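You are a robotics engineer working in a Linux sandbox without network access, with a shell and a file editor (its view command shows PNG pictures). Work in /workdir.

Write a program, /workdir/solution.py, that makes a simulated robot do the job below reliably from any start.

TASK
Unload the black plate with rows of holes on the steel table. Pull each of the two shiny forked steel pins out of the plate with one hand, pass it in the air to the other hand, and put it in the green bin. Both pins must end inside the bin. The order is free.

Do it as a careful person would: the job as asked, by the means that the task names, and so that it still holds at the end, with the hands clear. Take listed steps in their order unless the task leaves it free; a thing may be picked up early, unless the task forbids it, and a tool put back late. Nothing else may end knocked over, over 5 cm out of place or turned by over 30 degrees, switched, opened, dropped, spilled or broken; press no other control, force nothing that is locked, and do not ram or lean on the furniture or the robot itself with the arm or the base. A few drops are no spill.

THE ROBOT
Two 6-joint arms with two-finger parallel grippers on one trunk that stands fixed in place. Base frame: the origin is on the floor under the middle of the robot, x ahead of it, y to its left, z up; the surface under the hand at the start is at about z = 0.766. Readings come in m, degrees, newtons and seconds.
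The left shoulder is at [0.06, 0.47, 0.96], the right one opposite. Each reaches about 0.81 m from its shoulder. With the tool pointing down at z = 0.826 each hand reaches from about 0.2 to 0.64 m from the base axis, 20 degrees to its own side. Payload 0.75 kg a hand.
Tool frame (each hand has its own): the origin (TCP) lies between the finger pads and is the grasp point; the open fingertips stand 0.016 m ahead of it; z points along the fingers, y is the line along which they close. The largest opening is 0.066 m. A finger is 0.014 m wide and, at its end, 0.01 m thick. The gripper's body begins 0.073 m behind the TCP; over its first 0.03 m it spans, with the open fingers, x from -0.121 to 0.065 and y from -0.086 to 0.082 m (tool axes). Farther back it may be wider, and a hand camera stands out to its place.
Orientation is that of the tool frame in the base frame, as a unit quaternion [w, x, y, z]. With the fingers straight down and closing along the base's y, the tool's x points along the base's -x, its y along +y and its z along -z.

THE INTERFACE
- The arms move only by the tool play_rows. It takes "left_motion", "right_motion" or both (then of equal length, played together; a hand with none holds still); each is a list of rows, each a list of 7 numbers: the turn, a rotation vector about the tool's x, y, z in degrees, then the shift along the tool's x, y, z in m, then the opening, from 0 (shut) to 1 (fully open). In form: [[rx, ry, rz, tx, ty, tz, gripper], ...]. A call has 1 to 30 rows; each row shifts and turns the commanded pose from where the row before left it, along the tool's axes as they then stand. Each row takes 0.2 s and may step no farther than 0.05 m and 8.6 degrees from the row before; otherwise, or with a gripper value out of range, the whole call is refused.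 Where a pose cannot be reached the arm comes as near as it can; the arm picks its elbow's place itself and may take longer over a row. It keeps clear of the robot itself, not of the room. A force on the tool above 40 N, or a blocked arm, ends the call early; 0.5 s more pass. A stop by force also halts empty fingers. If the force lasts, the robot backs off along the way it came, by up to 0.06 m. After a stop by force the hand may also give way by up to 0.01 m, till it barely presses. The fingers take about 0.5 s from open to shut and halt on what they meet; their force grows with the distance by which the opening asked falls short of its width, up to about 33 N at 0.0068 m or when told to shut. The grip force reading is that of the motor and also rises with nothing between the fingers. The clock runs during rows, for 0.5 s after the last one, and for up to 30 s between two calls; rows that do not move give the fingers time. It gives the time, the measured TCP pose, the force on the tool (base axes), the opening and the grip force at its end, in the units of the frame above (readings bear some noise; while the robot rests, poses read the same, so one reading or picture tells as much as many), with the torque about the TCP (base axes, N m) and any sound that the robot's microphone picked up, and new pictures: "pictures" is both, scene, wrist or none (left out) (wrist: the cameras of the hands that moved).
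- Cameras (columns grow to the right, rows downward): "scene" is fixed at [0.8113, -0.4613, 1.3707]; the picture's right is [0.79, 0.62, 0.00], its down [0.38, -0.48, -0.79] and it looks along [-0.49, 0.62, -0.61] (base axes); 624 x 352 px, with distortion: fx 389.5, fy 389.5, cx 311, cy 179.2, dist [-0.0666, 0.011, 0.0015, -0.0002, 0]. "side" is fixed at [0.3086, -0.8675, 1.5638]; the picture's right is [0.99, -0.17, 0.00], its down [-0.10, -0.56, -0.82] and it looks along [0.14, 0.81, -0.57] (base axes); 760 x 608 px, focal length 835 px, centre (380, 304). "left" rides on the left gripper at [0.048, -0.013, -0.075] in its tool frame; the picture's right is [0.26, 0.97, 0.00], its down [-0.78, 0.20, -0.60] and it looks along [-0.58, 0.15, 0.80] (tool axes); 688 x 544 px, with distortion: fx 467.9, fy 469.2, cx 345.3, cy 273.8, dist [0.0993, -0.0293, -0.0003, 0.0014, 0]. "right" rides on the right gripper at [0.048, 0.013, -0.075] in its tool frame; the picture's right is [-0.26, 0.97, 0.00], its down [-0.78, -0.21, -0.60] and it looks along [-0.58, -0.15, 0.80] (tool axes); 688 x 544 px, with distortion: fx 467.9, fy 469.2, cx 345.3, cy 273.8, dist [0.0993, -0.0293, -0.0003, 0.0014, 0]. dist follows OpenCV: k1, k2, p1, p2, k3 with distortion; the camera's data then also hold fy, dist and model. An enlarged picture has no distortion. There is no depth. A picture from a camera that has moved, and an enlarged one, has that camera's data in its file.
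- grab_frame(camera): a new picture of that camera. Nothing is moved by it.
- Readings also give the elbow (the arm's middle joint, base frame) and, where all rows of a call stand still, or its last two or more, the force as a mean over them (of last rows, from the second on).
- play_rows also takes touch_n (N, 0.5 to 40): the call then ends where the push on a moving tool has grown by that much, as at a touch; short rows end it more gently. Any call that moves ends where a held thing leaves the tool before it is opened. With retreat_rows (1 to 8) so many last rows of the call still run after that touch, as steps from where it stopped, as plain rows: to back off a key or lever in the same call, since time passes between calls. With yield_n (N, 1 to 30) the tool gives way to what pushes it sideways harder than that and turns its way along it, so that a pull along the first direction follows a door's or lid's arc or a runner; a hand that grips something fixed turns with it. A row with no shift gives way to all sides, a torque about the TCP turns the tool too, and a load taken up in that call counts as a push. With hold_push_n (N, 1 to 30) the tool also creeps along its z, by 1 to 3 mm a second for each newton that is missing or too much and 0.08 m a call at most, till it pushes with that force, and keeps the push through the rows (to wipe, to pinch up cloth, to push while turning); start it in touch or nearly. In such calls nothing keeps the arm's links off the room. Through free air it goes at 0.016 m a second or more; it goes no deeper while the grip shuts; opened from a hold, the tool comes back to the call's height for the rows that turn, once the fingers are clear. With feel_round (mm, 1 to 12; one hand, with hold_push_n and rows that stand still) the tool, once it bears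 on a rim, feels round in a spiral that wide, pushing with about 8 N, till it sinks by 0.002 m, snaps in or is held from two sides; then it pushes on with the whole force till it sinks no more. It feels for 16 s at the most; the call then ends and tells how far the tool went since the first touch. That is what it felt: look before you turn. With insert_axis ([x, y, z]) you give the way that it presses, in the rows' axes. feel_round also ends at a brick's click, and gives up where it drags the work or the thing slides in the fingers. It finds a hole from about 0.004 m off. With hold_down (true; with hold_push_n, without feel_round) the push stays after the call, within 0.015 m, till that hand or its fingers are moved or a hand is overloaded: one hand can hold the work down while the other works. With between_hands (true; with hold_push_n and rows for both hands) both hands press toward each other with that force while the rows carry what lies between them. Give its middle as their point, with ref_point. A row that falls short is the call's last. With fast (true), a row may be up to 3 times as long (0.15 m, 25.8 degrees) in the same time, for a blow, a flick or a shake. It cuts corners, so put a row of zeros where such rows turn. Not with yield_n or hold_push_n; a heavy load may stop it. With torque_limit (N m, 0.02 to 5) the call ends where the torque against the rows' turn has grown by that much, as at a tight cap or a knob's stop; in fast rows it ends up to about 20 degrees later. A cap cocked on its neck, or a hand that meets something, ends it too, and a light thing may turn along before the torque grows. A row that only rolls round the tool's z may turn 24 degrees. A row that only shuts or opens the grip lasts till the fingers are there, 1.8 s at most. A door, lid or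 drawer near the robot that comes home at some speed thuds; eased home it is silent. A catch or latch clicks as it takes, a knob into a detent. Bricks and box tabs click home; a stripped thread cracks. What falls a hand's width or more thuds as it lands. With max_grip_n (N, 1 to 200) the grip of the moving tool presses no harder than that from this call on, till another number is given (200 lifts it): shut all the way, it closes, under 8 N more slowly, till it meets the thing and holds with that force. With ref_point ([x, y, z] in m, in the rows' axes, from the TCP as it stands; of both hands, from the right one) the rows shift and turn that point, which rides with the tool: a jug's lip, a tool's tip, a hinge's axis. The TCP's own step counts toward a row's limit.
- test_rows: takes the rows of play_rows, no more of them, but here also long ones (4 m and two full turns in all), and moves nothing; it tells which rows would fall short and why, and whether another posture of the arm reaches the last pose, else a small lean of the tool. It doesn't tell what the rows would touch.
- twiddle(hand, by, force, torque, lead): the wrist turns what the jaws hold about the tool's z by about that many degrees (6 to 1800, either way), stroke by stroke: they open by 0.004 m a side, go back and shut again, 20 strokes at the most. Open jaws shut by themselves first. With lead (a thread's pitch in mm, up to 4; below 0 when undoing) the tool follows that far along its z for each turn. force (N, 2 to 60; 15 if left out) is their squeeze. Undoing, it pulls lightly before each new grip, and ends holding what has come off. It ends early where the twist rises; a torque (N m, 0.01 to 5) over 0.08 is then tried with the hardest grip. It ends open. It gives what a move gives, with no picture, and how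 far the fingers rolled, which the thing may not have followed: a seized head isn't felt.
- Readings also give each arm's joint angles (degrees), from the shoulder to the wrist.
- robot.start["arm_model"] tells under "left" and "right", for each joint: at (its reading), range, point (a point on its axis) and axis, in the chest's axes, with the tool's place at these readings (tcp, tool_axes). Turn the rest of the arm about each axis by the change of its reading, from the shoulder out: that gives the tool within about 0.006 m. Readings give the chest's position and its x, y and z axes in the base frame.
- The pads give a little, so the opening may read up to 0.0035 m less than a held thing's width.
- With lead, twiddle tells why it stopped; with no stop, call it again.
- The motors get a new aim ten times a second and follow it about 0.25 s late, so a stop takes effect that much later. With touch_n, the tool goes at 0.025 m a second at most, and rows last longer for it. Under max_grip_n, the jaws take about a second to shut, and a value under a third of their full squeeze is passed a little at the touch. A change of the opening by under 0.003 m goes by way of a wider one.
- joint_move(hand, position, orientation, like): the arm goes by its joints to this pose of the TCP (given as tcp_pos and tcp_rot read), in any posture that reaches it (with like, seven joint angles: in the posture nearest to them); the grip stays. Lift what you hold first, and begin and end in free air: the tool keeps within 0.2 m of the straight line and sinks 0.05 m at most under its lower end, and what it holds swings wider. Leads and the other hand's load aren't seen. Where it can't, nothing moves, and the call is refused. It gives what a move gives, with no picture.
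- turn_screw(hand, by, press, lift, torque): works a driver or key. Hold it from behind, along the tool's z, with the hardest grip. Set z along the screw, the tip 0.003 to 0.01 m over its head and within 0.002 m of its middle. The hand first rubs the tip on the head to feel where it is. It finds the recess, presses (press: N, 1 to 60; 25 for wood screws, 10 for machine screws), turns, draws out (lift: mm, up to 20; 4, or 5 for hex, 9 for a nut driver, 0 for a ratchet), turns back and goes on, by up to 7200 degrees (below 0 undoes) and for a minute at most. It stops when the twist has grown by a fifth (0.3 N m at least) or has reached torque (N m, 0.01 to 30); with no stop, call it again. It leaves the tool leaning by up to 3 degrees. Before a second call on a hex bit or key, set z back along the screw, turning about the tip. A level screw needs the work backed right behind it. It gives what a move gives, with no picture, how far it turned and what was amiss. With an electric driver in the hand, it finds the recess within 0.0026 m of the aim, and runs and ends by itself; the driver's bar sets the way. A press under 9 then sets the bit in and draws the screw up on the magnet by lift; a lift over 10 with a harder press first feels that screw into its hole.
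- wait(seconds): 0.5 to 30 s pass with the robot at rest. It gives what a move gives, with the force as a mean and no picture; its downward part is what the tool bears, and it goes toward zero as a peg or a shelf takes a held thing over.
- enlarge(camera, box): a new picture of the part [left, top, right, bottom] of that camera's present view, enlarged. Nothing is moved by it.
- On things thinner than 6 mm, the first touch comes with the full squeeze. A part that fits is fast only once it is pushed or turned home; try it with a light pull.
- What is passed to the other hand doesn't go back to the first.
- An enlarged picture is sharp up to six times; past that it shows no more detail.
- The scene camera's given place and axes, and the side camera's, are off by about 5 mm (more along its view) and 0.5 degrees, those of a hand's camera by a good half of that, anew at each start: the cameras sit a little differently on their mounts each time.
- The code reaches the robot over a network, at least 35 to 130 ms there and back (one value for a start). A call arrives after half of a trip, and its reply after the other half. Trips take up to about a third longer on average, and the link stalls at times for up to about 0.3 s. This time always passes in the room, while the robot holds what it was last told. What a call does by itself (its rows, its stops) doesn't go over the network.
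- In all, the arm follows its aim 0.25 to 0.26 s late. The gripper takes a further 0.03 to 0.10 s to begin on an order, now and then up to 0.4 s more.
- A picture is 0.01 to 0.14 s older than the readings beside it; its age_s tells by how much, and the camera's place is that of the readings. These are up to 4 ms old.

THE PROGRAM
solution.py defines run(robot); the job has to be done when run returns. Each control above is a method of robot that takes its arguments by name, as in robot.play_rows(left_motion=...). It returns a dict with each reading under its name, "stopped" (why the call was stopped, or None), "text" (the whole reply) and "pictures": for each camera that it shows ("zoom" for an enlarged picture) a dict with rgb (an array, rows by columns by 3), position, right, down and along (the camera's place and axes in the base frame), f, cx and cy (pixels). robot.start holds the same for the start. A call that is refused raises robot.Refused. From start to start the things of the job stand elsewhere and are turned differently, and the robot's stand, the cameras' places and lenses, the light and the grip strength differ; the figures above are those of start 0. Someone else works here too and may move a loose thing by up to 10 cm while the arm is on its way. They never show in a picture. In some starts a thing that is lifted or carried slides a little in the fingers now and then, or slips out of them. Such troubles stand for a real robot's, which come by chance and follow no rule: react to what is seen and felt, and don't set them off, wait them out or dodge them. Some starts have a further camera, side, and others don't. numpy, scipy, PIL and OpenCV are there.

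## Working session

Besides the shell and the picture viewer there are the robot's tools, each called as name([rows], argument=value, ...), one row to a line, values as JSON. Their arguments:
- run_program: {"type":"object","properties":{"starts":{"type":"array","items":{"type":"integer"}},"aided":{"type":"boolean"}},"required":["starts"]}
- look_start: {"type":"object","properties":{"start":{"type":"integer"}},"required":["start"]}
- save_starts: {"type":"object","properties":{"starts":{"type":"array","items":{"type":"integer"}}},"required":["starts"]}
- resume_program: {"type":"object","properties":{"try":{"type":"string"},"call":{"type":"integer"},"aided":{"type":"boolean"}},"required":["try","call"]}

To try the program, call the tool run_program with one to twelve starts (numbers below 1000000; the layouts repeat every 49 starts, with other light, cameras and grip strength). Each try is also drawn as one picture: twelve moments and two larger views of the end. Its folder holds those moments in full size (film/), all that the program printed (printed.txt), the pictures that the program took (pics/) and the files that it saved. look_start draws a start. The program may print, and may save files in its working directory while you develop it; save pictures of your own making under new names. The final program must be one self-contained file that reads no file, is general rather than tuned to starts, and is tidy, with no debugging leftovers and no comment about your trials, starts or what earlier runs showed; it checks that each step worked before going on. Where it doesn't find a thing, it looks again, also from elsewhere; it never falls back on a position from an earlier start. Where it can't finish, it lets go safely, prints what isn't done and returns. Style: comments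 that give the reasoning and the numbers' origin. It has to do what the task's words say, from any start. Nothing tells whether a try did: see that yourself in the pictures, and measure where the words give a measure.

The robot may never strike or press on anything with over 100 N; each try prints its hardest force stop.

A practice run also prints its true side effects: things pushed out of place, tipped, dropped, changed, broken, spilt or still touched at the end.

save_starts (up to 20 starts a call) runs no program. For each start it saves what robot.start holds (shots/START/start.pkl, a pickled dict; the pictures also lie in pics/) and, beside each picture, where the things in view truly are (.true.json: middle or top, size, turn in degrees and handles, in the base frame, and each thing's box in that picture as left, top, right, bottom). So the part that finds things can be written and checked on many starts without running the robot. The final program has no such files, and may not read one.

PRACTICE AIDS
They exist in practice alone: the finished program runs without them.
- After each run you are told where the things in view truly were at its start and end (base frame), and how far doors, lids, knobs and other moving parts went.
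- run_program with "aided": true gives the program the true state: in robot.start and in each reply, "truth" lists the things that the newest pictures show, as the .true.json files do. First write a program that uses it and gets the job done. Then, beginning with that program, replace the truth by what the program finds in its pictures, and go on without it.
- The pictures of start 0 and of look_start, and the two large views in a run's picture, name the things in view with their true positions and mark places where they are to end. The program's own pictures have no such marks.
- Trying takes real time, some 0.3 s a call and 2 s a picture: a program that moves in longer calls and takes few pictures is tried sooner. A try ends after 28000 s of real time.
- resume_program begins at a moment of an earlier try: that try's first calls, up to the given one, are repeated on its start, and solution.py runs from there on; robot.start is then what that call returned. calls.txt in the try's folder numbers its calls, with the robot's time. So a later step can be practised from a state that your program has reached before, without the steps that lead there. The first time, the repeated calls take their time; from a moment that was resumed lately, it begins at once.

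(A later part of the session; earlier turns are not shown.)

run_program(starts=[15,16,17,18,19,20,21,22,23,24,25,26], aided=true)

```text
start 15: the program ran to its end; ended at 181 s after 87 calls; force stops 0; side effects: none; picture: runs/010_start15/film.png
truly, at the start (base frame, m): burred steel pin middle [0.555, 0.005, 0.784], turned -80.0 degrees; green parts bin middle [0.325, 0.191, 0.78], turned -14.0 degrees; burred steel pin middle [0.555, -0.18, 0.784], turned -65.0 degrees; bolt middle [0.506, 0.18, 0.759], turned -90.0 degrees; blue bench buffer middle [0.538, 0.5, 0.94], slid to 0.0 (shut 0.0, open 0.018)
truly, at the end (base frame, m): burred steel pin middle [0.277, 0.152, 0.763], turned 13.0 degrees; green parts bin middle [0.325, 0.191, 0.78], turned -14.0 degrees; burred steel pin middle [0.313, 0.251, 0.763], turned -71.0 degrees; bolt middle [0.506, 0.18, 0.759], turned -90.0 degrees; blue bench buffer middle [0.538, 0.5, 0.94], slid to 0.0 (shut 0.0, open 0.018)
truly, parts that move: blue bench buffer slides from 0 (shut) to 18 (open) mm: 0 at the start, 0 to 0 on the way, 0 at the end; buffer wheel spindle turns from 0 (shut) to 360 (open) degrees: -0 at the start, -0 to -0 on the way, -0 at the end
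calls 87 []

start 16: the program ran to its end; ended at 182 s after 87 calls; force stops 0; side effects: none; picture: runs/010_start16/film.png
truly, at the start (base frame, m): burred steel pin middle [0.555, 0.005, 0.784], turned -80.0 degrees; green parts bin middle [0.437, 0.188, 0.78], turned 28.0 degrees; burred steel pin middle [0.555, -0.18, 0.784], turned -65.0 degrees; cream regulator knob middle [0.229, 0.461, 0.785], turned to 135.0 degrees (shut 0.0, open 270.0); blue bench buffer middle [0.538, 0.5, 0.94], slid to 0.0 (shut 0.0, open 0.018)
truly, at the end (base frame, m): burred steel pin middle [0.487, 0.139, 0.763], turned -32.0 degrees; green parts bin middle [0.448, 0.191, 0.78], turned 30.0 degrees; burred steel pin middle [0.449, 0.197, 0.763], turned -69.0 degrees; cream regulator knob middle [0.229, 0.461, 0.785], turned to 135.0 degrees (shut 0.0, open 270.0); black air knob middle [0.241, 0.518, 0.783], turned to 0.0 degrees (shut 0.0, open 90.0); blue bench buffer middle [0.538, 0.5, 0.94], slid to 0.0 (shut 0.0, open 0.018)
truly, parts that move: cream regulator knob turns from 0 (shut) to 270 (open) degrees: 135 at the start, 135 to 135 on the way, 135 at the end; blue bench buffer slides from 0 (shut) to 18 (open) mm: 0 at the start, 0 to 0 on the way, 0 at the end; black air knob turns from 0 (shut) to 90 (open) degrees: 0 at the start, 0 to 0 on the way, 0 at the end; buffer switch turns from 0 (shut) to 45 (open) degrees: 0 at the start, 0 to 0 on the way, 0 at the end; buffer wheel spindle turns from 0 (shut) to 360 (open) degrees: -0 at the start, -0 to -0 on the way, -0 at the end
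calls 87 []

start 17: the program ran to its end; ended at 108 s after 54 calls; force stops 0; side effects: none; picture: runs/010_start17/film.png
truly, at the start (base frame, m): burred steel pin middle [0.605, 0.055, 0.784], turned -80.0 degrees; green parts bin middle [0.448, 0.193, 0.78], turned 87.0 degrees; burred steel pin middle [0.605, -0.13, 0.784], turned -65.0 degrees; gauge needle middle [0.276, 0.45, 0.794], turned to 0.0 degrees (shut 0.0, open 270.0); cream regulator knob middle [0.28, 0.511, 0.785], turned to 135.0 degrees (shut 0.0, open 270.0); bolt middle [0.6, 0.269, 0.759], turned -90.0 degrees
truly, at the end (base frame, m): burred steel pin middle [0.605, 0.055, 0.784], turned -80.0 degrees; green parts bin middle [0.448, 0.193, 0.78], turned 87.0 degrees; burred steel pin middle [0.439, 0.173, 0.763], turned 170.0 degrees; bolt middle [0.6, 0.269, 0.759], turned -90.0 degrees; cream regulator knob middle [0.28, 0.511, 0.785], turned to 135.0 degrees (shut 0.0, open 270.0); black air knob middle [0.291, 0.568, 0.783], turned to 0.0 degrees (shut 0.0, open 90.0); grey control tablet middle [0.919, -0.286, 0.803], turned -124.0 degrees
truly, parts that move: gauge needle turns from 0 (shut) to 270 (open) degrees: 0 at the start, 0 to 0 on the way, 0 at the end; cream regulator knob turns from 0 (shut) to 270 (open) degrees: 135 at the start, 135 to 135 on the way, 135 at the end; black air knob turns from 0 (shut) to 90 (open) degrees: 0 at the start, 0 to 0 on the way, 0 at the end; blue bench buffer slides from 0 (shut) to 18 (open) mm: 0 at the start, 0 to 0 on the way, 0 at the end; buffer switch turns from 0 (shut) to 45 (open) degrees: 0 at the start, 0 to 0 on the way, 0 at the end
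Not done: 1 of the two pins did not get into the bin, as the right hand lost sight of the pin.
calls 54 ['!! raise Failed the right hand lost sight of the pin']

start 18: the program ran to its end; ended at 176 s after 87 calls; force stops 0; side effects: none; picture: runs/010_start18/film.png
truly, at the start (base frame, m): burred steel pin middle [0.555, 0.005, 0.784], turned -80.0 degrees; green parts bin middle [0.376, 0.214, 0.78], turned -70.0 degrees; burred steel pin middle [0.555, -0.18, 0.784], turned -65.0 degrees; bolt middle [0.55, 0.244, 0.759], turned -90.0 degrees; cream regulator knob middle [0.23, 0.461, 0.785], turned to 135.0 degrees (shut 0.0, open 270.0); blue bench buffer middle [0.538, 0.5, 0.94], slid to 0.0 (shut 0.0, open 0.018)
truly, at the end (base frame, m): burred steel pin middle [0.345, 0.198, 0.763], turned 24.0 degrees; green parts bin middle [0.376, 0.214, 0.78], turned -70.0 degrees; burred steel pin middle [0.377, 0.199, 0.763], turned 31.0 degrees; cream regulator knob middle [0.23, 0.461, 0.785], turned to 135.0 degrees (shut 0.0, open 270.0); bolt middle [0.55, 0.244, 0.759], turned -90.0 degrees; blue bench buffer middle [0.538, 0.5, 0.94], slid to 0.0 (shut 0.0, open 0.018)
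truly, parts that move: cream regulator knob turns from 0 (shut) to 270 (open) degrees: 135 at the start, 135 to 135 on the way, 135 at the end; blue bench buffer slides from 0 (shut) to 18 (open) mm: 0 at the start, 0 to 0 on the way, 0 at the end; buffer wheel spindle turns from 0 (shut) to 360 (open) degrees: -0 at the start, -0 to -0 on the way, -0 at the end; buffer switch turns from 0 (shut) to 45 (open) degrees: 0 at the start, 0 to 0 on the way, 0 at the end
calls 87 []

start 19: the program ran to its end; ended at 175 s after 87 calls; force stops 0; side effects: none; picture: runs/010_start19/film.png
truly, at the start (base frame, m): burred steel pin middle [0.555, 0.005, 0.784], turned -80.0 degrees; green parts bin middle [0.358, 0.192, 0.78], turned 28.0 degrees; burred steel pin middle [0.555, -0.18, 0.784], turned -65.0 degrees; bolt middle [0.496, 0.18, 0.759], turned -90.0 degrees; blue bench buffer middle [0.538, 0.5, 0.94], slid to 0.0 (shut 0.0, open 0.018); cream regulator knob middle [0.23, 0.461, 0.785], turned to 135.0 degrees (shut 0.0, open 270.0)
truly, at the end (base frame, m): burred steel pin middle [0.395, 0.135, 0.763], turned 105.0 degrees; green parts bin middle [0.358, 0.192, 0.78], turned 28.0 degrees; burred steel pin middle [0.366, 0.173, 0.763], turned 129.0 degrees; cream regulator knob middle [0.23, 0.461, 0.785], turned to 135.0 degrees (shut 0.0, open 270.0); bolt middle [0.496, 0.18, 0.759], turned -90.0 degrees; black air knob middle [0.241, 0.518, 0.783], turned to 0.0 degrees (shut 0.0, open 90.0); blue bench buffer middle [0.538, 0.5, 0.94], slid to 0.0 (shut 0.0, open 0.018)
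truly, parts that move: blue bench buffer slides from 0 (shut) to 18 (open) mm: 0 at the start, 0 to 0 on the way, 0 at the end; cream regulator knob turns from 0 (shut) to 270 (open) degrees: 135 at the start, 135 to 135 on the way, 135 at the end; black air knob turns from 0 (shut) to 90 (open) degrees: 0 at the start, 0 to 0 on the way, 0 at the end; buffer wheel spindle turns from 0 (shut) to 360 (open) degrees: -0 at the start, -0 to -0 on the way, -0 at the end; buffer switch turns from 0 (shut) to 45 (open) degrees: 0 at the start, 0 to 0 on the way, 0 at the end
calls 87 []

start 20: the program ran to its end; ended at 175 s after 87 calls; force stops 0; side effects: none; picture: runs/010_start20/film.png
truly, at the start (base frame, m): burred steel pin middle [0.555, 0.055, 0.784], turned -80.0 degrees; green parts bin middle [0.367, 0.27, 0.78], turned 174.0 degrees; burred steel pin middle [0.555, -0.13, 0.784], turned -65.0 degrees; bolt middle [0.55, 0.295, 0.759], turned -90.0 degrees
truly, at the end (base frame, m): burred steel pin middle [0.386, 0.256, 0.763], turned 68.0 degrees; green parts bin middle [0.367, 0.27, 0.78], turned 173.0 degrees; burred steel pin middle [0.39, 0.29, 0.763], turned 72.0 degrees; cream regulator knob middle [0.229, 0.511, 0.785], turned to 135.0 degrees (shut 0.0, open 270.0); bolt middle [0.55, 0.295, 0.759], turned -90.0 degrees; black air knob middle [0.241, 0.568, 0.783], turned to 0.0 degrees (shut 0.0, open 90.0)
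truly, parts that move: cream regulator knob turns from 0 (shut) to 270 (open) degrees: 135 at the start, 135 to 135 on the way, 135 at the end; black air knob turns from 0 (shut) to 90 (open) degrees: 0 at the start, 0 to 0 on the way, 0 at the end; blue bench buffer slides from 0 (shut) to 18 (open) mm: 0 at the start, 0 to 0 on the way, 0 at the end; buffer wheel spindle turns from 0 (shut) to 360 (open) degrees: -0 at the start, -0 to -0 on the way, -0 at the end; buffer switch turns from 0 (shut) to 45 (open) degrees: 0 at the start, 0 to 0 on the way, 0 at the end
calls 87 []

start 21: the program ran to its end; ended at 169 s after 87 calls; force stops 0; side effects: none; picture: runs/010_start21/film.png
truly, at the start (base frame, m): burred steel pin middle [0.555, -0.045, 0.784], turned -80.0 degrees; green parts bin middle [0.361, 0.072, 0.78], turned -101.0 degrees; burred steel pin middle [0.555, -0.23, 0.784], turned -65.0 degrees; bolt middle [0.668, 0.13, 0.759], turned -90.0 degrees; blue bench buffer middle [0.538, 0.45, 0.94], slid to 0.0 (shut 0.0, open 0.018); cream regulator knob middle [0.23, 0.411, 0.785], turned to 135.0 degrees (shut 0.0, open 270.0)
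truly, at the end (base frame, m): burred steel pin middle [0.341, 0.06, 0.763], turned 41.0 degrees; green parts bin middle [0.361, 0.072, 0.78], turned -101.0 degrees; burred steel pin middle [0.393, 0.107, 0.763], turned 60.0 degrees; cream regulator knob middle [0.23, 0.411, 0.785], turned to 135.0 degrees (shut 0.0, open 270.0); blue bench buffer middle [0.538, 0.45, 0.94], slid to 0.0 (shut 0.0, open 0.018); buffer wheel spindle middle [0.535, 0.53, 1.003], turned to -0.0 degrees (shut 0.0, open 360.0)
truly, parts that move: blue bench buffer slides from 0 (shut) to 18 (open) mm: 0 at the start, 0 to 0 on the way, 0 at the end; cream regulator knob turns from 0 (shut) to 270 (open) degrees: 135 at the start, 135 to 135 on the way, 135 at the end; buffer wheel spindle turns from 0 (shut) to 360 (open) degrees: -0 at the start, -0 to -0 on the way, -0 at the end
calls 87 []

start 22: the program ran to its end; ended at 48 s after 23 calls; force stops 0; side effects: none; picture: runs/010_start22/film.png
truly, at the start (base frame, m): burred steel pin middle [0.555, 0.005, 0.784], turned -80.0 degrees; green parts bin middle [0.385, 0.154, 0.78], turned 146.0 degrees; burred steel pin middle [0.555, -0.18, 0.784], turned -65.0 degrees; cream regulator knob middle [0.229, 0.461, 0.785], turned to 135.0 degrees (shut 0.0, open 270.0); bolt middle [0.647, 0.18, 0.759], turned -90.0 degrees; blue bench buffer middle [0.538, 0.5, 0.94], slid to 0.0 (shut 0.0, open 0.018); black air knob middle [0.241, 0.518, 0.783], turned to 0.0 degrees (shut 0.0, open 90.0)
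truly, at the end (base frame, m): burred steel pin middle [0.555, 0.005, 0.784], turned -80.0 degrees; green parts bin middle [0.385, 0.154, 0.78], turned 146.0 degrees; burred steel pin middle [0.689, -0.182, 0.759], turned 178.0 degrees; cream regulator knob middle [0.229, 0.461, 0.785], turned to 135.0 degrees (shut 0.0, open 270.0); grey control tablet middle [0.869, -0.336, 0.803], turned -124.0 degrees; black air knob middle [0.241, 0.518, 0.783], turned to 0.0 degrees (shut 0.0, open 90.0); tablet wake key middle [0.862, -0.437, 0.844], slid to -0.0 (shut 0.0, open 0.002); bolt middle [0.647, 0.18, 0.759], turned -90.0 degrees; blue bench buffer middle [0.538, 0.5, 0.94], slid to 0.0 (shut 0.0, open 0.018)
truly, parts that move: cream regulator knob turns from 0 (shut) to 270 (open) degrees: 135 at the start, 135 to 135 on the way, 135 at the end; blue bench buffer slides from 0 (shut) to 18 (open) mm: 0 at the start, 0 to 0 on the way, 0 at the end; black air knob turns from 0 (shut) to 90 (open) degrees: 0 at the start, 0 to 0 on the way, 0 at the end; buffer wheel spindle turns from 0 (shut) to 360 (open) degrees: -0 at the start, -0 to -0 on the way, -0 at the end; buffer switch turns from 0 (shut) to 45 (open) degrees: 0 at the start, 0 to 0 on the way, 0 at the end; tablet wake key slides from 0 (shut) to 2 (open) mm: -0 at the start, -0 to -0 on the way, -0 at the end
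Not done: 2 of the two pins did not get into the bin, as the pin slipped out of the right hand.
calls 23 ['!! raise Dropped the pin slipped out of the right hand']

start 23: the program ran to its end; ended at 125 s after 62 calls; force stops 0; side effects: none; picture: runs/010_start23/film.png
truly, at the start (base frame, m): burred steel pin middle [0.555, 0.005, 0.784], turned -80.0 degrees; green parts bin middle [0.378, 0.207, 0.78], turned -76.0 degrees; burred steel pin middle [0.555, -0.18, 0.784], turned -65.0 degrees; bolt middle [0.625, 0.18, 0.759], turned -90.0 degrees; cream regulator knob middle [0.23, 0.461, 0.785], turned to 135.0 degrees (shut 0.0, open 270.0); blue bench buffer middle [0.538, 0.5, 0.94], slid to 0.0 (shut 0.0, open 0.018)
truly, at the end (base frame, m): burred steel pin middle [0.588, 0.007, 0.775], turned -90.0 degrees; green parts bin middle [0.379, 0.207, 0.78], turned -76.0 degrees; burred steel pin middle [0.437, 0.245, 0.763], turned 0.0 degrees; bolt middle [0.625, 0.18, 0.759], turned -90.0 degrees; cream regulator knob middle [0.23, 0.461, 0.785], turned to 135.0 degrees (shut 0.0, open 270.0); blue bench buffer middle [0.538, 0.5, 0.94], slid to 0.0 (shut 0.0, open 0.018)
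truly, parts that move: cream regulator knob turns from 0 (shut) to 270 (open) degrees: 135 at the start, 135 to 135 on the way, 135 at the end; blue bench buffer slides from 0 (shut) to 18 (open) mm: 0 at the start, 0 to 0 on the way, 0 at the end; buffer wheel spindle turns from 0 (shut) to 360 (open) degrees: -0 at the start, -0 to -0 on the way, -0 at the end; buffer switch turns from 0 (shut) to 45 (open) degrees: 0 at the start, 0 to 0 on the way, 0 at the end
Not done: 1 of the two pins did not get into the bin, as the pin slipped out of the right hand.
calls 62 ['!! raise Dropped the pin slipped out of the right hand']

start 24: the program ran to its end; ended at 183 s after 87 calls; force stops 0; side effects: none; picture: runs/010_start24/film.png
truly, at the start (base frame, m): burred steel pin middle [0.555, 0.005, 0.784], turned -80.0 degrees; green parts bin middle [0.488, 0.188, 0.78], turned -135.0 degrees; burred steel pin middle [0.555, -0.18, 0.784], turned -65.0 degrees; blue bench buffer middle [0.538, 0.5, 0.94], slid to 0.0 (shut 0.0, open 0.018); buffer wheel spindle middle [0.535, 0.581, 1.003], turned to -0.0 degrees (shut 0.0, open 360.0); buffer switch middle [0.641, 0.49, 0.878], turned to 0.0 degrees (shut 0.0, open 45.0); bolt middle [0.704, 0.18, 0.759], turned -90.0 degrees
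truly, at the end (base frame, m): burred steel pin middle [0.487, 0.166, 0.763], turned -2.0 degrees; green parts bin middle [0.488, 0.189, 0.78], turned -135.0 degrees; burred steel pin middle [0.467, 0.177, 0.763], turned 144.0 degrees; cream regulator knob middle [0.229, 0.461, 0.785], turned to 135.0 degrees (shut 0.0, open 270.0); black air knob middle [0.241, 0.518, 0.783], turned to 0.0 degrees (shut 0.0, open 90.0); blue bench buffer middle [0.538, 0.5, 0.94], slid to 0.0 (shut 0.0, open 0.018)
truly, parts that move: blue bench buffer slides from 0 (shut) to 18 (open) mm: 0 at the start, 0 to 0 on the way, 0 at the end; buffer wheel spindle turns from 0 (shut) to 360 (open) degrees: -0 at the start, -0 to -0 on the way, -0 at the end; buffer switch turns from 0 (shut) to 45 (open) degrees: 0 at the start, 0 to 0 on the way, 0 at the end; cream regulator knob turns from 0 (shut) to 270 (open) degrees: 135 at the start, 135 to 135 on the way, 135 at the end; black air knob turns from 0 (shut) to 90 (open) degrees: 0 at the start, 0 to 0 on the way, 0 at the end; tablet wake key slides from 0 (shut) to 2 (open) mm: -0 at the start, -0 to -0 on the way, -0 at the end
calls 87 []

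start 25: the program ran to its end; ended at 112 s after 54 calls; force stops 0; side effects: none; picture: runs/010_start25/film.png
truly, at the start (base frame, m): burred steel pin middle [0.555, 0.055, 0.784], turned -80.0 degrees; green parts bin middle [0.497, 0.201, 0.78], turned -163.0 degrees; burred steel pin middle [0.555, -0.13, 0.784], turned -65.0 degrees; bolt middle [0.656, 0.23, 0.759], turned -90.0 degrees; cream regulator knob middle [0.229, 0.511, 0.785], turned to 135.0 degrees (shut 0.0, open 270.0)
truly, at the end (base frame, m): burred steel pin middle [0.555, 0.055, 0.784], turned -80.0 degrees; green parts bin middle [0.497, 0.201, 0.78], turned -163.0 degrees; burred steel pin middle [0.493, 0.282, 0.763], turned 111.0 degrees; bolt middle [0.656, 0.23, 0.759], turned -90.0 degrees; cream regulator knob middle [0.229, 0.511, 0.785], turned to 135.0 degrees (shut 0.0, open 270.0); black air knob middle [0.241, 0.568, 0.783], turned to 0.0 degrees (shut 0.0, open 90.0); grey control tablet middle [0.869, -0.286, 0.803], turned -124.0 degrees
truly, parts that move: cream regulator knob turns from 0 (shut) to 270 (open) degrees: 135 at the start, 135 to 135 on the way, 135 at the end; black air knob turns from 0 (shut) to 90 (open) degrees: 0 at the start, 0 to 0 on the way, 0 at the end; blue bench buffer slides from 0 (shut) to 18 (open) mm: 0 at the start, 0 to 0 on the way, 0 at the end; buffer wheel spindle turns from 0 (shut) to 360 (open) degrees: -0 at the start, -0 to -0 on the way, -0 at the end
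Not done: 1 of the two pins did not get into the bin, as the right hand lost sight of the pin.
calls 54 ['!! raise Failed the right hand lost sight of the pin']

start 26: the program ran to its end; ended at 184 s after 87 calls; force stops 0; side effects: none; picture: runs/010_start26/film.png
truly, at the start (base frame, m): burred steel pin middle [0.555, -0.045, 0.784], turned -80.0 degrees; green parts bin middle [0.487, 0.124, 0.78], turned -14.0 degrees; burred steel pin middle [0.555, -0.23, 0.784], turned -65.0 degrees; cream regulator knob middle [0.23, 0.411, 0.785], turned to 135.0 degrees (shut 0.0, open 270.0)
truly, at the end (base frame, m): burred steel pin middle [0.452, 0.12, 0.763], turned 139.0 degrees; green parts bin middle [0.488, 0.124, 0.78], turned -14.0 degrees; burred steel pin middle [0.518, 0.094, 0.763], turned 160.0 degrees; cream regulator knob middle [0.23, 0.411, 0.785], turned to 135.0 degrees (shut 0.0, open 270.0); blue bench buffer middle [0.538, 0.45, 0.94], slid to 0.0 (shut 0.0, open 0.018); buffer wheel spindle middle [0.535, 0.53, 1.003], turned to -0.0 degrees (shut 0.0, open 360.0)
truly, parts that move: cream regulator knob turns from 0 (shut) to 270 (open) degrees: 135 at the start, 135 to 135 on the way, 135 at the end; blue bench buffer slides from 0 (shut) to 18 (open) mm: 0 at the start, 0 to 0 on the way, 0 at the end; buffer wheel spindle turns from 0 (shut) to 360 (open) degrees: -0 at the start, -0 to -0 on the way, -0 at the end; buffer switch turns from 0 (shut) to 45 (open) degrees: 0 at the start, 0 to 0 on the way, 0 at the end; tablet wake key slides from 0 (shut) to 2 (open) mm: -0 at the start, -0 to -0 on the way, -0 at the end
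calls 87 []
```

```bash
cd /workdir && cat src/a_head.py src/b_see.py
```

```text
"""Unload the two forked pins from the black plate into the green bin.

The right hand pulls each pin out by its fork and holds it upright over the plate; the left
hand, which alone reaches the bin, takes it by the flange and lays it in the bin.

The arms' readings can be centimetres off the truth, but a hand's camera is fixed to its
fingers. So every grip is steered by fitting the pin's outline in that hand's own picture.
Lengths are in m and angles in degrees, in the base frame unless a comment says otherwise.
"""
from itertools import product
from typing import NamedTuple

import cv2
import numpy as np
from scipy.ndimage import grey_erosion
from scipy.optimize import differential_evolution, minimize
from scipy.spatial.transform import Rotation

UP = np.array([0.0, 0.0, 1.0])

# Sizes of the things, measured in calibrated pictures.
TABLE_Z, PLATE_Z, RIM_Z = 0.750, 0.766, 0.810
PLATE_HALF = np.array([0.165, 0.220])
BIN_HALF = np.array([0.065, 0.095])
PIN_LENGTH, PIN_RADIUS = 0.068, 0.009
# The pin's turned outline as (height over its foot, radius): shank, flange, neck, collar,
# neck and the base of the fork. The prongs are left out, since they may face any way.
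PIN_PROFILE = np.array([
    (0, 0), (0, 6), (16.4, 6), (16.4, 9), (20.5, 9), (22.1, 6.6), (28.9, 6.6), (30.2, 8.7),
    (38, 8.7), (40.2, 5.5), (46.2, 5.5), (49.2, 8.3), (54.2, 8.3), (54.2, 0)]) / 1000
# Stretches of that outline: all of it, what stands out of the plate, and what hangs free
# below the fingers that hold the fork.
WHOLE, ABOVE_PLATE, BELOW_FORK = (0.0, 0.068), (0.017, 0.068), (0.0, 0.042)


class Failed(Exception):
    """A step did not work, and trying it again did not help."""


class Pin(NamedTuple):
    mid: np.ndarray
    axis: np.ndarray  # from the foot to the fork
    score: float = 0.0  # the share of its outline that a picture bore out

    def point(self, height):
        return self.mid + (height - PIN_LENGTH / 2) * self.axis


class Place(NamedTuple):
    """Where a thing stands on the table."""
    xy: np.ndarray
    yaw: float

    def to_base(self, xy, z):
        return turn(UP, self.yaw) @ [*xy, 0] + [*self.xy, z]

    def to_own(self, points):
        return (points - [*self.xy, 0]) @ turn(UP, self.yaw)


def unit(v):
    return v / np.linalg.norm(v, axis=-1, keepdims=True)


def turn(axis, degrees):
    return Rotation.from_rotvec(np.multiply(axis, degrees), degrees=True).as_matrix()


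def across(axis, hint):
    """Two unit vectors square to the axis and to each other, the first nearest the hint."""
    first = unit(hint - (hint @ axis) * axis)
    return first, np.cross(axis, first)


# ---------------------------------------------------------------- seeing

def project(picture, points):
    """The pixels of these points, and whether each is in the picture."""
    ray = points - picture["position"]
    depth = np.maximum(ray @ picture["along"], 1e-3)
    x, y = ray @ picture["right"] / depth, ray @ picture["down"] / depth
    k1, k2, p1, p2, k3 = picture.get("dist", np.zeros(5))
    r2 = np.minimum(x * x + y * y, 2.0)  # farther out the lens formula folds back
    gain = 1 + r2 * (k1 + r2 * (k2 + r2 * k3))
    u = picture["cx"] + picture["f"] * (x * gain + 2 * p1 * x * y + p2 * (r2 + 2 * x * x))
    v = picture["cy"] + picture.get("fy", picture["f"]) * (
        y * gain + 2 * p2 * x * y + p1 * (r2 + 2 * y * y))
    rows, columns = picture["rgb"].shape[:2]
    seen = (r2 < 2.0) & (u > 2) & (u < columns - 3) & (v > 2) & (v < rows - 3)
    return np.stack([u, v], -1).astype(np.float32), seen


class View:
    """A picture laid out on a square of a plane: `step` m a pixel, columns along `hint`."""

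    def __init__(self, picture, centre, normal, hint, half, step):
        self.eye, self.centre, self.normal, self.step = picture["position"], centre, normal, step
        self.u, self.v = across(normal, hint)
        self.size = round(half / step)
        ticks = np.arange(-self.size, self.size + 1)
        self.points = self.point(np.stack(np.meshgrid(ticks, ticks), -1) + self.size)
        pixels, self.seen = project(picture, self.points)
        # Blur by about one of the view's pixels, and at least enough to calm the grain.
        blur = max(0.7, 0.8 * step * picture["f"] / np.linalg.norm(centre - self.eye))
        smooth = cv2.GaussianBlur(picture["rgb"].astype(np.float32), (0, 0), blur)
        self.rgb = cv2.remap(smooth, pixels, None, cv2.INTER_CUBIC, None, cv2.BORDER_REPLICATE)

    def point(self, pixel):
        return self.centre + (pixel - self.size) * self.step @ np.array([self.u, self.v])

    def pixel(self, points):
        ray = points - self.eye
        ray = ray * ((self.centre - self.eye) @ self.normal / (ray @ self.normal))[..., None]
        return (self.eye + ray - self.centre) @ np.c_[self.u, self.v] / self.step + self.size

    def slopes(self):
        """The gradient of each colour, by ratio, so that the exposure does not matter."""
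        level = np.log(np.maximum(self.rgb, 0) + 20)
        slope = cv2.Sobel(level, -1, 1, 0) + 1j * cv2.Sobel(level, -1, 0, 1)
        return slope / 8 * self.seen[..., None]

    def edges(self, blur):
        """Thin edges as vectors of twice their direction, of length 1 on a clear edge.

        Steel mirrors its surroundings, so neither the sign nor the strength of an edge can be
        foretold. With doubled angles, a matching edge counts 1 and clutter cancels out.
        """
        doubled = (self.slopes() ** 2).mean(2)
        strength, angle = np.sqrt(np.abs(doubled)), np.angle(doubled) / 2
        here = np.indices(strength.shape)[::-1].transpose(1, 2, 0)
        ahead = np.dstack([np.cos(angle), np.sin(angle)])
        for side in (ahead, -ahead):
            beside = cv2.remap(strength, (here + side).astype(np.float32), None, cv2.INTER_LINEAR)
            doubled *= strength >= beside
        doubled /= strength ** 2 + 0.015 ** 2  # 1.5 % a pixel is about the grain
        field = np.dstack([doubled.real, doubled.imag]) * blur * np.sqrt(2 * np.pi)
        return cv2.GaussianBlur(field.astype(np.float32), (0, 0), blur)

    def marks(self, outline, pin):
        """Where the outline lies in this view, and the edge vectors that it should meet."""
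        axes = np.array([*across(pin.axis, self.eye - pin.mid), pin.axis])
        points, tangents = pin.point(0) + outline[0] @ axes, outline[1] @ axes
        pixels = self.pixel(points)
        along = self.pixel(points + 1e-4 * tangents) - pixels
        length = np.linalg.norm(along, axis=1) + 1e-9
        wanted = (along[:, 1] - 1j * along[:, 0]) ** 2 / length / length.sum()
        return pixels, np.c_[wanted.real, wanted.imag]


def best_shift(field, pixels, wanted, reach):
    """Slide marks over a field by up to `reach` pixels: the best match and its shift."""
    cells = np.round(pixels).astype(int)
    low = cells.min(0)
    size = cells.max(0) - low + 1
    stamp = np.zeros((size[1], size[0], 2), np.float32)
    np.add.at(stamp, tuple((cells - low).T[::-1]), wanted)
    crop = np.c_[np.eye(2), reach - low]
    window = cv2.warpAffine(field, crop, tuple(size + 2 * reach), flags=cv2.INTER_NEAREST)
    _, score, _, where = cv2.minMaxLoc(cv2.matchTemplate(window, stamp, cv2.TM_CCORR))
    return score, np.array(where) - reach


def pin_outline(pin, eye, stretch):
    """Points 1 mm apart on the pin's rims and contours that the eye sees, with tangents.

    They are in the pin's axes: x toward the eye, z along the pin from its foot.
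    """
    gap = 0.001
    eye_z = (eye - pin.point(0)) @ pin.axis
    eye_x = np.linalg.norm(eye - pin.point(eye_z))
    points, tangents = [], []
    for (z0, r0), (z1, r1) in zip(PIN_PROFILE[1:-1], PIN_PROFILE[2:]):
        a = np.linspace(0, 2 * np.pi, int(2 * np.pi * r0 / gap), endpoint=False)
        points.append(np.c_[r0 * np.cos(a), r0 * np.sin(a), z0 + 0 * a])
        tangents.append(np.c_[-np.sin(a), np.cos(a), 0 * a])
        # The line of sight grazes a cone where the cone's normal is square to it.
        cosine = (r0 + (r1 - r0) / (z1 - z0) * (eye_z - z0)) / eye_x if z1 > z0 else 1
        for side in (1, -1) if abs(cosine) < 1 else ():
            out = np.array([cosine, side * np.sqrt(1 - cosine ** 2), 0])
            line = (r1 - r0) * out + (z1 - z0) * UP
            count = int(np.linalg.norm(line) / gap)
            points.append(r0 * out + z0 * UP + np.outer((np.arange(count) + 0.5) / count, line))
            tangents.append(np.tile(unit(line), (count, 1)))
    points, tangents = np.vstack(points), np.vstack(tangents)
    sight = unit([eye_x, 0, eye_z] - points)[:, None] * (gap * np.r_[0.5, 1:30])[:, None]
    x, y, z = (points[:, None] + sight).T
    hidden = (np.hypot(x, y) < np.interp(z, *PIN_PROFILE.T, 0, 0) - gap / 10).any(0)
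    keep = ~hidden & (points[:, 2] >= stretch[0]) & (points[:, 2] <= stretch[1])
    return points[keep], tangents[keep]


def fit_pin(picture, guess, stretch, reach, swing=10):
    """The pin that best fits the picture within `reach` m and `swing` degrees of the guess.

    The picture's edges fix it sideways, and its known size gives the distance.
    """
    eye = picture["position"]
    distance, sight = np.linalg.norm(guess.mid - eye), unit(guess.mid - eye)
    pixel = distance / picture["f"]

    # Coarse: distances 6 % apart and turns 5 degrees apart keep the ends within the blur.
    view = View(picture, guess.mid, sight, guess.axis, PIN_LENGTH + reach, max(0.0006, pixel))
    field, found = view.edges(1.4), []
    depths = np.linspace(-reach, reach, 2 * int(np.ceil(reach / distance / 0.06)) + 1) + distance
    for tip in np.linspace(-0.7, 0.7, 2 * round(swing / 12) + 1) * swing:
        tipped = turn(view.v, tip) @ guess.axis
        outline = pin_outline(Pin(guess.mid, tipped), eye, stretch)
        for spin, depth in product(np.arange(-swing, swing + 1, 5), depths):
            pin = Pin(eye + depth * sight, turn(sight, spin) @ tipped)
            score, shift = best_shift(field, *view.marks(outline, pin), round(reach / view.step))
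            mid = eye + depth * unit(view.point(view.size + shift) - eye)
            found.append(Pin(mid, pin.axis, score))
    found.sort(key=lambda pin: -pin.score)
    return max((polish(picture, pin, stretch) for pin in found[:3]), key=lambda pin: pin.score)


def polish(picture, pin, stretch):
    """Climb from a coarse fit to the nearest best one."""
    eye = picture["position"]
    distance, sight = np.linalg.norm(pin.mid - eye), unit(pin.mid - eye)
    step = max(0.0004, 0.8 * distance / picture["f"])
    view = View(picture, pin.mid, sight, pin.axis, 0.8 * PIN_LENGTH, step)
    # One unit of each of the five freedoms moves the outline's ends by about a pixel.
    angle = step / 0.025
    shifts = np.array([step * view.u, step * view.v, angle * distance * sight])
    turns = np.array([angle * sight, 2 * angle * view.v])

    def moved(x):
        return Pin(pin.mid + x[:3] @ shifts, Rotation.from_rotvec(x[3:] @ turns).apply(pin.axis))

    def misfit(x, field, outline):
        pixels, wanted = view.marks(outline, moved(x))
        met = cv2.remap(field, pixels[None].astype(np.float32), None, cv2.INTER_LINEAR)
        return -(met[0] * wanted).sum()

    x = np.zeros(5)
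    for blur in (2.0, 1.2):
        simplex = x + 1.5 * np.vstack([np.zeros(5), np.eye(5)])
        result = minimize(misfit, x, (view.edges(blur), pin_outline(moved(x), eye, stretch)),
                          "Nelder-Mead", bounds=[(-8, 8)] * 5,
                          options={"initial_simplex": simplex, "xatol": 0.1, "fatol": 1e-3})
        x = result.x
    # Seen end on, the outline is all rings, which any hole in the plate would match.
    end_on = abs(moved(x).axis @ sight) > np.cos(np.radians(20))
    return moved(x)._replace(score=0.0 if end_on else -result.fun)


def scan_for_pins(picture, centre, half, axes, stretch):
    """The likeliest pins, best first, in a level square, each along one of the given axes."""
    tile = 0.08  # over this much, the outline that the camera sees hardly changes
    view = View(picture, centre, UP, np.array([1.0, 0, 0]), half + PIN_LENGTH, 0.001)
    field, found = view.edges(1.4), []
    ticks = np.arange(-half + tile / 2, half, tile)
    for x, y in product(ticks, ticks):
        spot = centre + [x, y, 0]
        # Pins far off the camera's upright are too small in its picture to tell from clutter.
        if not project(picture, spot)[1] or unit(view.eye - spot)[2] < 0.4:
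            continue
        for axis in axes:
            pin = Pin(spot, axis)
            marks = view.marks(pin_outline(pin, view.eye, stretch), pin)
            score, shift = best_shift(field, *marks, round(0.6 * tile / view.step))
            found.append(Pin(spot + [*shift * view.step, 0], axis, score))
    likely = distinct(found)[:4]
    return distinct([fit_pin(picture, pin, stretch, 0.012) for pin in likely])


def distinct(pins, apart=0.03):
    """The pins, best first, without those that repeat a better one."""
    kept = []
    for pin in sorted(pins, key=lambda pin: -pin.score):
        if all(np.linalg.norm((pin.mid - other.mid)[:2]) > apart for other in kept):
            kept.append(pin)
    return kept


def table_view(picture, z, step):
    """The picture laid out level over all that the arms reach; columns along x, rows along y."""
    return View(picture, np.array([0.5, 0.0, z]), UP, np.array([1.0, 0, 0]), 0.6, step)


def find_plate(pictures):
    """The place of the dark rectangle of the plate's size, or None.

    Only its border is matched, since lamps are mirrored in its face.
    """
    field = 0
    for picture in pictures:
        view = table_view(picture, (TABLE_Z + PLATE_Z) / 2, 0.003)
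        slope = view.slopes().mean(2)
        slope /= np.abs(slope) + 0.1  # 10 % a pixel counts half: shading counts for little
        field = field + np.dstack([slope.real, slope.imag]).astype(np.float32)
    field = cv2.GaussianBlur(field / len(pictures), (0, 0), 2.0)
    t = np.linspace(-1, 1, 120)
    border = np.vstack([np.c_[t * 0 + s, t][:, ::k] for s in (1, -1) for k in (1, -1)])
    outward = np.trunc(border) / len(border)
    found = []
    for yaw in np.arange(-90, 90, 1.5):
        spin = turn(UP, yaw)[:2, :2].T
        pixels = border * PLATE_HALF @ spin / view.step + view.size
        score, shift = best_shift(field, pixels, outward @ spin, round(0.4 / view.step))
        found.append((score, Place(view.point(view.size + shift)[:2], yaw)))
    return max(found, key=lambda item: item[0])


def bin_evidence(view):
    """Each pixel's vote: 1 if green, -0.5 if it shows the bare table, else 0 (it may hide it).

    The table's vote is the weaker one, since bright things in front look much like it.
    """
    red, green, blue = view.rgb.transpose(2, 0, 1)
    is_green = (green > 1.25 * red + 4) & (green > 1.15 * blue + 4)
    brightness = view.rgb.min(2)
    is_table = ~is_green & (brightness > 90) & (blue < 1.2 * red)
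    return ((is_green - 0.5 * is_table) * view.seen).astype(np.float32)


def find_bin(sightings, known=None):
    """The bin's place from (picture, how far off it may be in m) pairs, or None.

    Each picture rates every place by the votes inside the bin's silhouette, and may be shifted
    at a price that goes by its own error. A known place only settles what they leave open.
    """
    step, yaws = 0.004, np.arange(-90, 90, 4)
    cell = (100 * step) ** 2  # ratings are in cm2 of the picture explained
    views = [table_view(picture, RIM_Z, step) for picture, _ in sightings]
    votes = [bin_evidence(view) for view in views]
    grid = views[0].points
    green = cv2.blur(sum(np.maximum(vote, 0) for vote in votes), (30, 30))
    if green.max() * 30 ** 2 * cell < 25:  # a tenth of the bin
        return None
    near = grid[np.unravel_index(green.argmax(), green.shape)][:2]
    corners = np.array(list(product((1, -1), (1, -1)))) * BIN_HALF
    shifts = np.arange(-15, 16) * step
    for _ in range(2):  # the silhouette depends a little on the place
        rating = np.zeros((len(yaws), *green.shape))
        for view, vote, (_, error) in zip(views, votes, sightings):
            inside = []
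            for yaw in yaws:
                box = [Place(near, yaw).to_base(c, z) for c in corners for z in (TABLE_Z, RIM_Z)]
                hull = view.pixel(np.array(box)) - view.pixel(np.array([*near, RIM_Z])) + 50
                stamp = np.zeros((101, 101), np.float32)
                cv2.fillConvexPoly(stamp, cv2.convexHull(np.round(hull).astype(np.int32)), cell)
                inside.append(cv2.filter2D(vote, -1, stamp, borderType=cv2.BORDER_CONSTANT))
            price = -3 * (shifts / error) ** 2
            loss = grey_erosion(-np.array(inside), structure=price[None, :, None])
            rating -= grey_erosion(loss, structure=price[None, None, :])
        if known is not None:
            moved = ((grid[..., :2] - known.xy) ** 2).sum(2) / 0.015 ** 2
            turned = (((yaws - known.yaw + 90) % 180 - 90) / 5) ** 2
            rating -= np.minimum(3 * (moved + turned[:, None, None]), 15)
        best, row, column = np.unravel_index(rating.argmax(), rating.shape)
        near = grid[row, column, :2]
    return Place(near, float(yaws[best]))
```

```bash
cd /workdir && cat src/c_arm.py
```

```text
# ---------------------------------------------------------------- moving
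#
# A pose is six numbers: the TCP's x, y and z, then three turns away from pointing straight
# down. Tilt swings the fingers outward in the arm's own plane, lean swings them sideways, and
# roll turns the hand about them. Most functions also take many poses, one to a row.

UPPER_ARM, FOREARM, HAND = 0.3057, 0.300, 0.1997  # between the joints of the arm model
LOWEST_UPPER_ARM = 8.8  # its elevation at the end of the shoulder joint's range
FULL_GAP = 0.066
# Balls (x, y, z, radius in the tool's axes) that wrap the hand: the fingers' rail, the block
# on its back, the camera, and the wrist. Then those of one finger, from its gripping face.
HAND_BALLS = np.array([
    (0, -0.06, -0.098, 0.028), (0, 0, -0.098, 0.028), (0, 0.06, -0.098, 0.028),
    (-0.05, 0, -0.1, 0.025), (-0.095, 0, -0.1, 0.032), (0.047, 0, -0.085, 0.02),
    (0, 0, -0.15, 0.04), (0, 0, -HAND, 0.04)])
FINGER_BALLS = np.array([
    (0, 0.005, 0.009, 0.007), (0, 0.011, -0.02, 0.012), (0, 0.018, -0.05, 0.018)])


class Blocked(Failed):
    """A move ended early."""


class Dropped(Failed):
    """The pin has left the fingers."""


def shifted(pose, shift):
    return pose + np.r_[shift, 0, 0, 0]


def grid(*values):
    return np.array(list(product(*values)), float)


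class Arm:
    def __init__(self, robot, side, readings):
        self.robot, self.side, self.readings = robot, side, readings
        self.shoulder = np.add(readings["chest position"], readings["arm_model"][side]["point"][1])
        self.aim = self.pose  # rows count from the commanded pose, so it is kept track of
        self.opening = FULL_GAP
        self.pin = None  # the pin that it holds, in the tool's axes

    @property
    def pose(self):
        pos = np.array(self.readings[f"{self.side}_tcp_pos"])
        axes = Rotation.from_quat(np.roll(self.readings[f"{self.side}_tcp_rot"], -1)).as_matrix()
        angles = Rotation.from_matrix(self.upright(pos).T @ axes).as_euler("YXZ", degrees=True)
        return np.r_[pos, angles * [-1, 1, 1]]

    @property
    def gap(self):
        return self.readings[f"{self.side}_finger_gap"]

    def upright(self, pos):
        """The tool's axes when it points down and closes square to the arm's plane."""
        offset = pos - self.shoulder
        bearing = np.degrees(np.arctan2(offset[..., 1:2], offset[..., :1]))
        return turn(UP, bearing) * [-1, 1, -1]

    def axes(self, pose):
        swing = Rotation.from_euler("YXZ", pose[..., 3:] * [-1, 1, 1], degrees=True)
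        return self.upright(pose[..., :3]) @ swing.as_matrix()

    def held_pin(self):
        axes = self.axes(self.pose)
        return Pin(self.pose[:3] + axes @ self.pin.mid, axes @ self.pin.axis)

    def note_held(self, pin):
        """Remember how this pin sits in the fingers, which centre it and square it up."""
        axes = self.axes(self.pose) * [1, 0, 1]
        self.pin = Pin((pin.mid - self.pose[:3]) @ axes, unit(pin.axis @ axes))

    def joints(self, poses):
        """The wrist, the elbow, and the reach to spare (1 is ample, 0 is none) at each pose."""
        wrist = poses[:, :3] - HAND * self.axes(poses)[:, :, 2]
        offset = wrist - self.shoulder
        span = np.linalg.norm(offset, axis=1, keepdims=True)
        cosine = (UPPER_ARM ** 2 + span ** 2 - FOREARM ** 2) / (2 * UPPER_ARM * span)
        rise = np.arcsin(offset[:, 2:] / span) + np.arccos(np.minimum(cosine, 1))
        outward = unit(offset * [1, 1, 0])
        elbow = self.shoulder + UPPER_ARM * (np.cos(rise) * outward + np.sin(rise) * UP)
        spare = np.minimum((UPPER_ARM + FOREARM - span) / 0.015,
                           (np.degrees(rise) - LOWEST_UPPER_ARM) / 3)
        return wrist, elbow, spare[:, 0]

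    def move(self, *poses, speed=0.15):
        """Go through these poses on straight lines, and come to rest at the last."""
        rows = []
        for pose in poses:
            # A row lasts 0.2 s and may turn 8.6 degrees; 7 keeps clear of that limit.
            fine = Rotation.from_matrix(self.axes(np.linspace(self.aim, pose, 21)))
            swing = 20 * np.degrees((fine[1:] * fine[:-1].inv()).magnitude().max())
            count = int(max(np.linalg.norm((pose - self.aim)[:3]) / (0.2 * speed), swing / 7)) + 1
            way = np.linspace(self.aim, pose, count + 1)
            axes = Rotation.from_matrix(self.axes(way))
            back = axes[:-1].inv()
            rows += np.c_[(back * axes[1:]).as_rotvec(degrees=True),
                          back.apply(np.diff(way[:, :3], axis=0))].tolist()
            self.aim = pose
        self.play(rows + [[0.0] * 6] * 2)

    def set_gap(self, gap):
        self.opening = gap
        if gap > 0:
            self.pin = None
        self.play([[0.0] * 6])

    def play(self, rows):
        rows = [row + [self.opening / FULL_GAP] for row in rows]
        for first in range(0, len(rows), 30):
            reply = self.robot.play_rows(**{f"{self.side}_motion": rows[first:first + 30]})
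            self.readings.update(reply)
            if reply["stopped"]:
                self.aim = self.pose
            self.check_hold()
            if reply["stopped"]:
                raise Blocked(f"the {self.side} arm was stopped: {reply['stopped']}")

    def holds(self):
        # The pin is 11 to 18 mm thick, and up to 3.5 mm of that sinks into the pads.
        return 0.006 < self.gap < 0.026

    def check_hold(self):
        if self.pin is not None and not self.holds():
            self.pin = None
            raise Dropped(f"the pin slipped out of the {self.side} hand")

    def look(self):
        return self.robot.grab_frame(camera=self.side)["pictures"][self.side]
```

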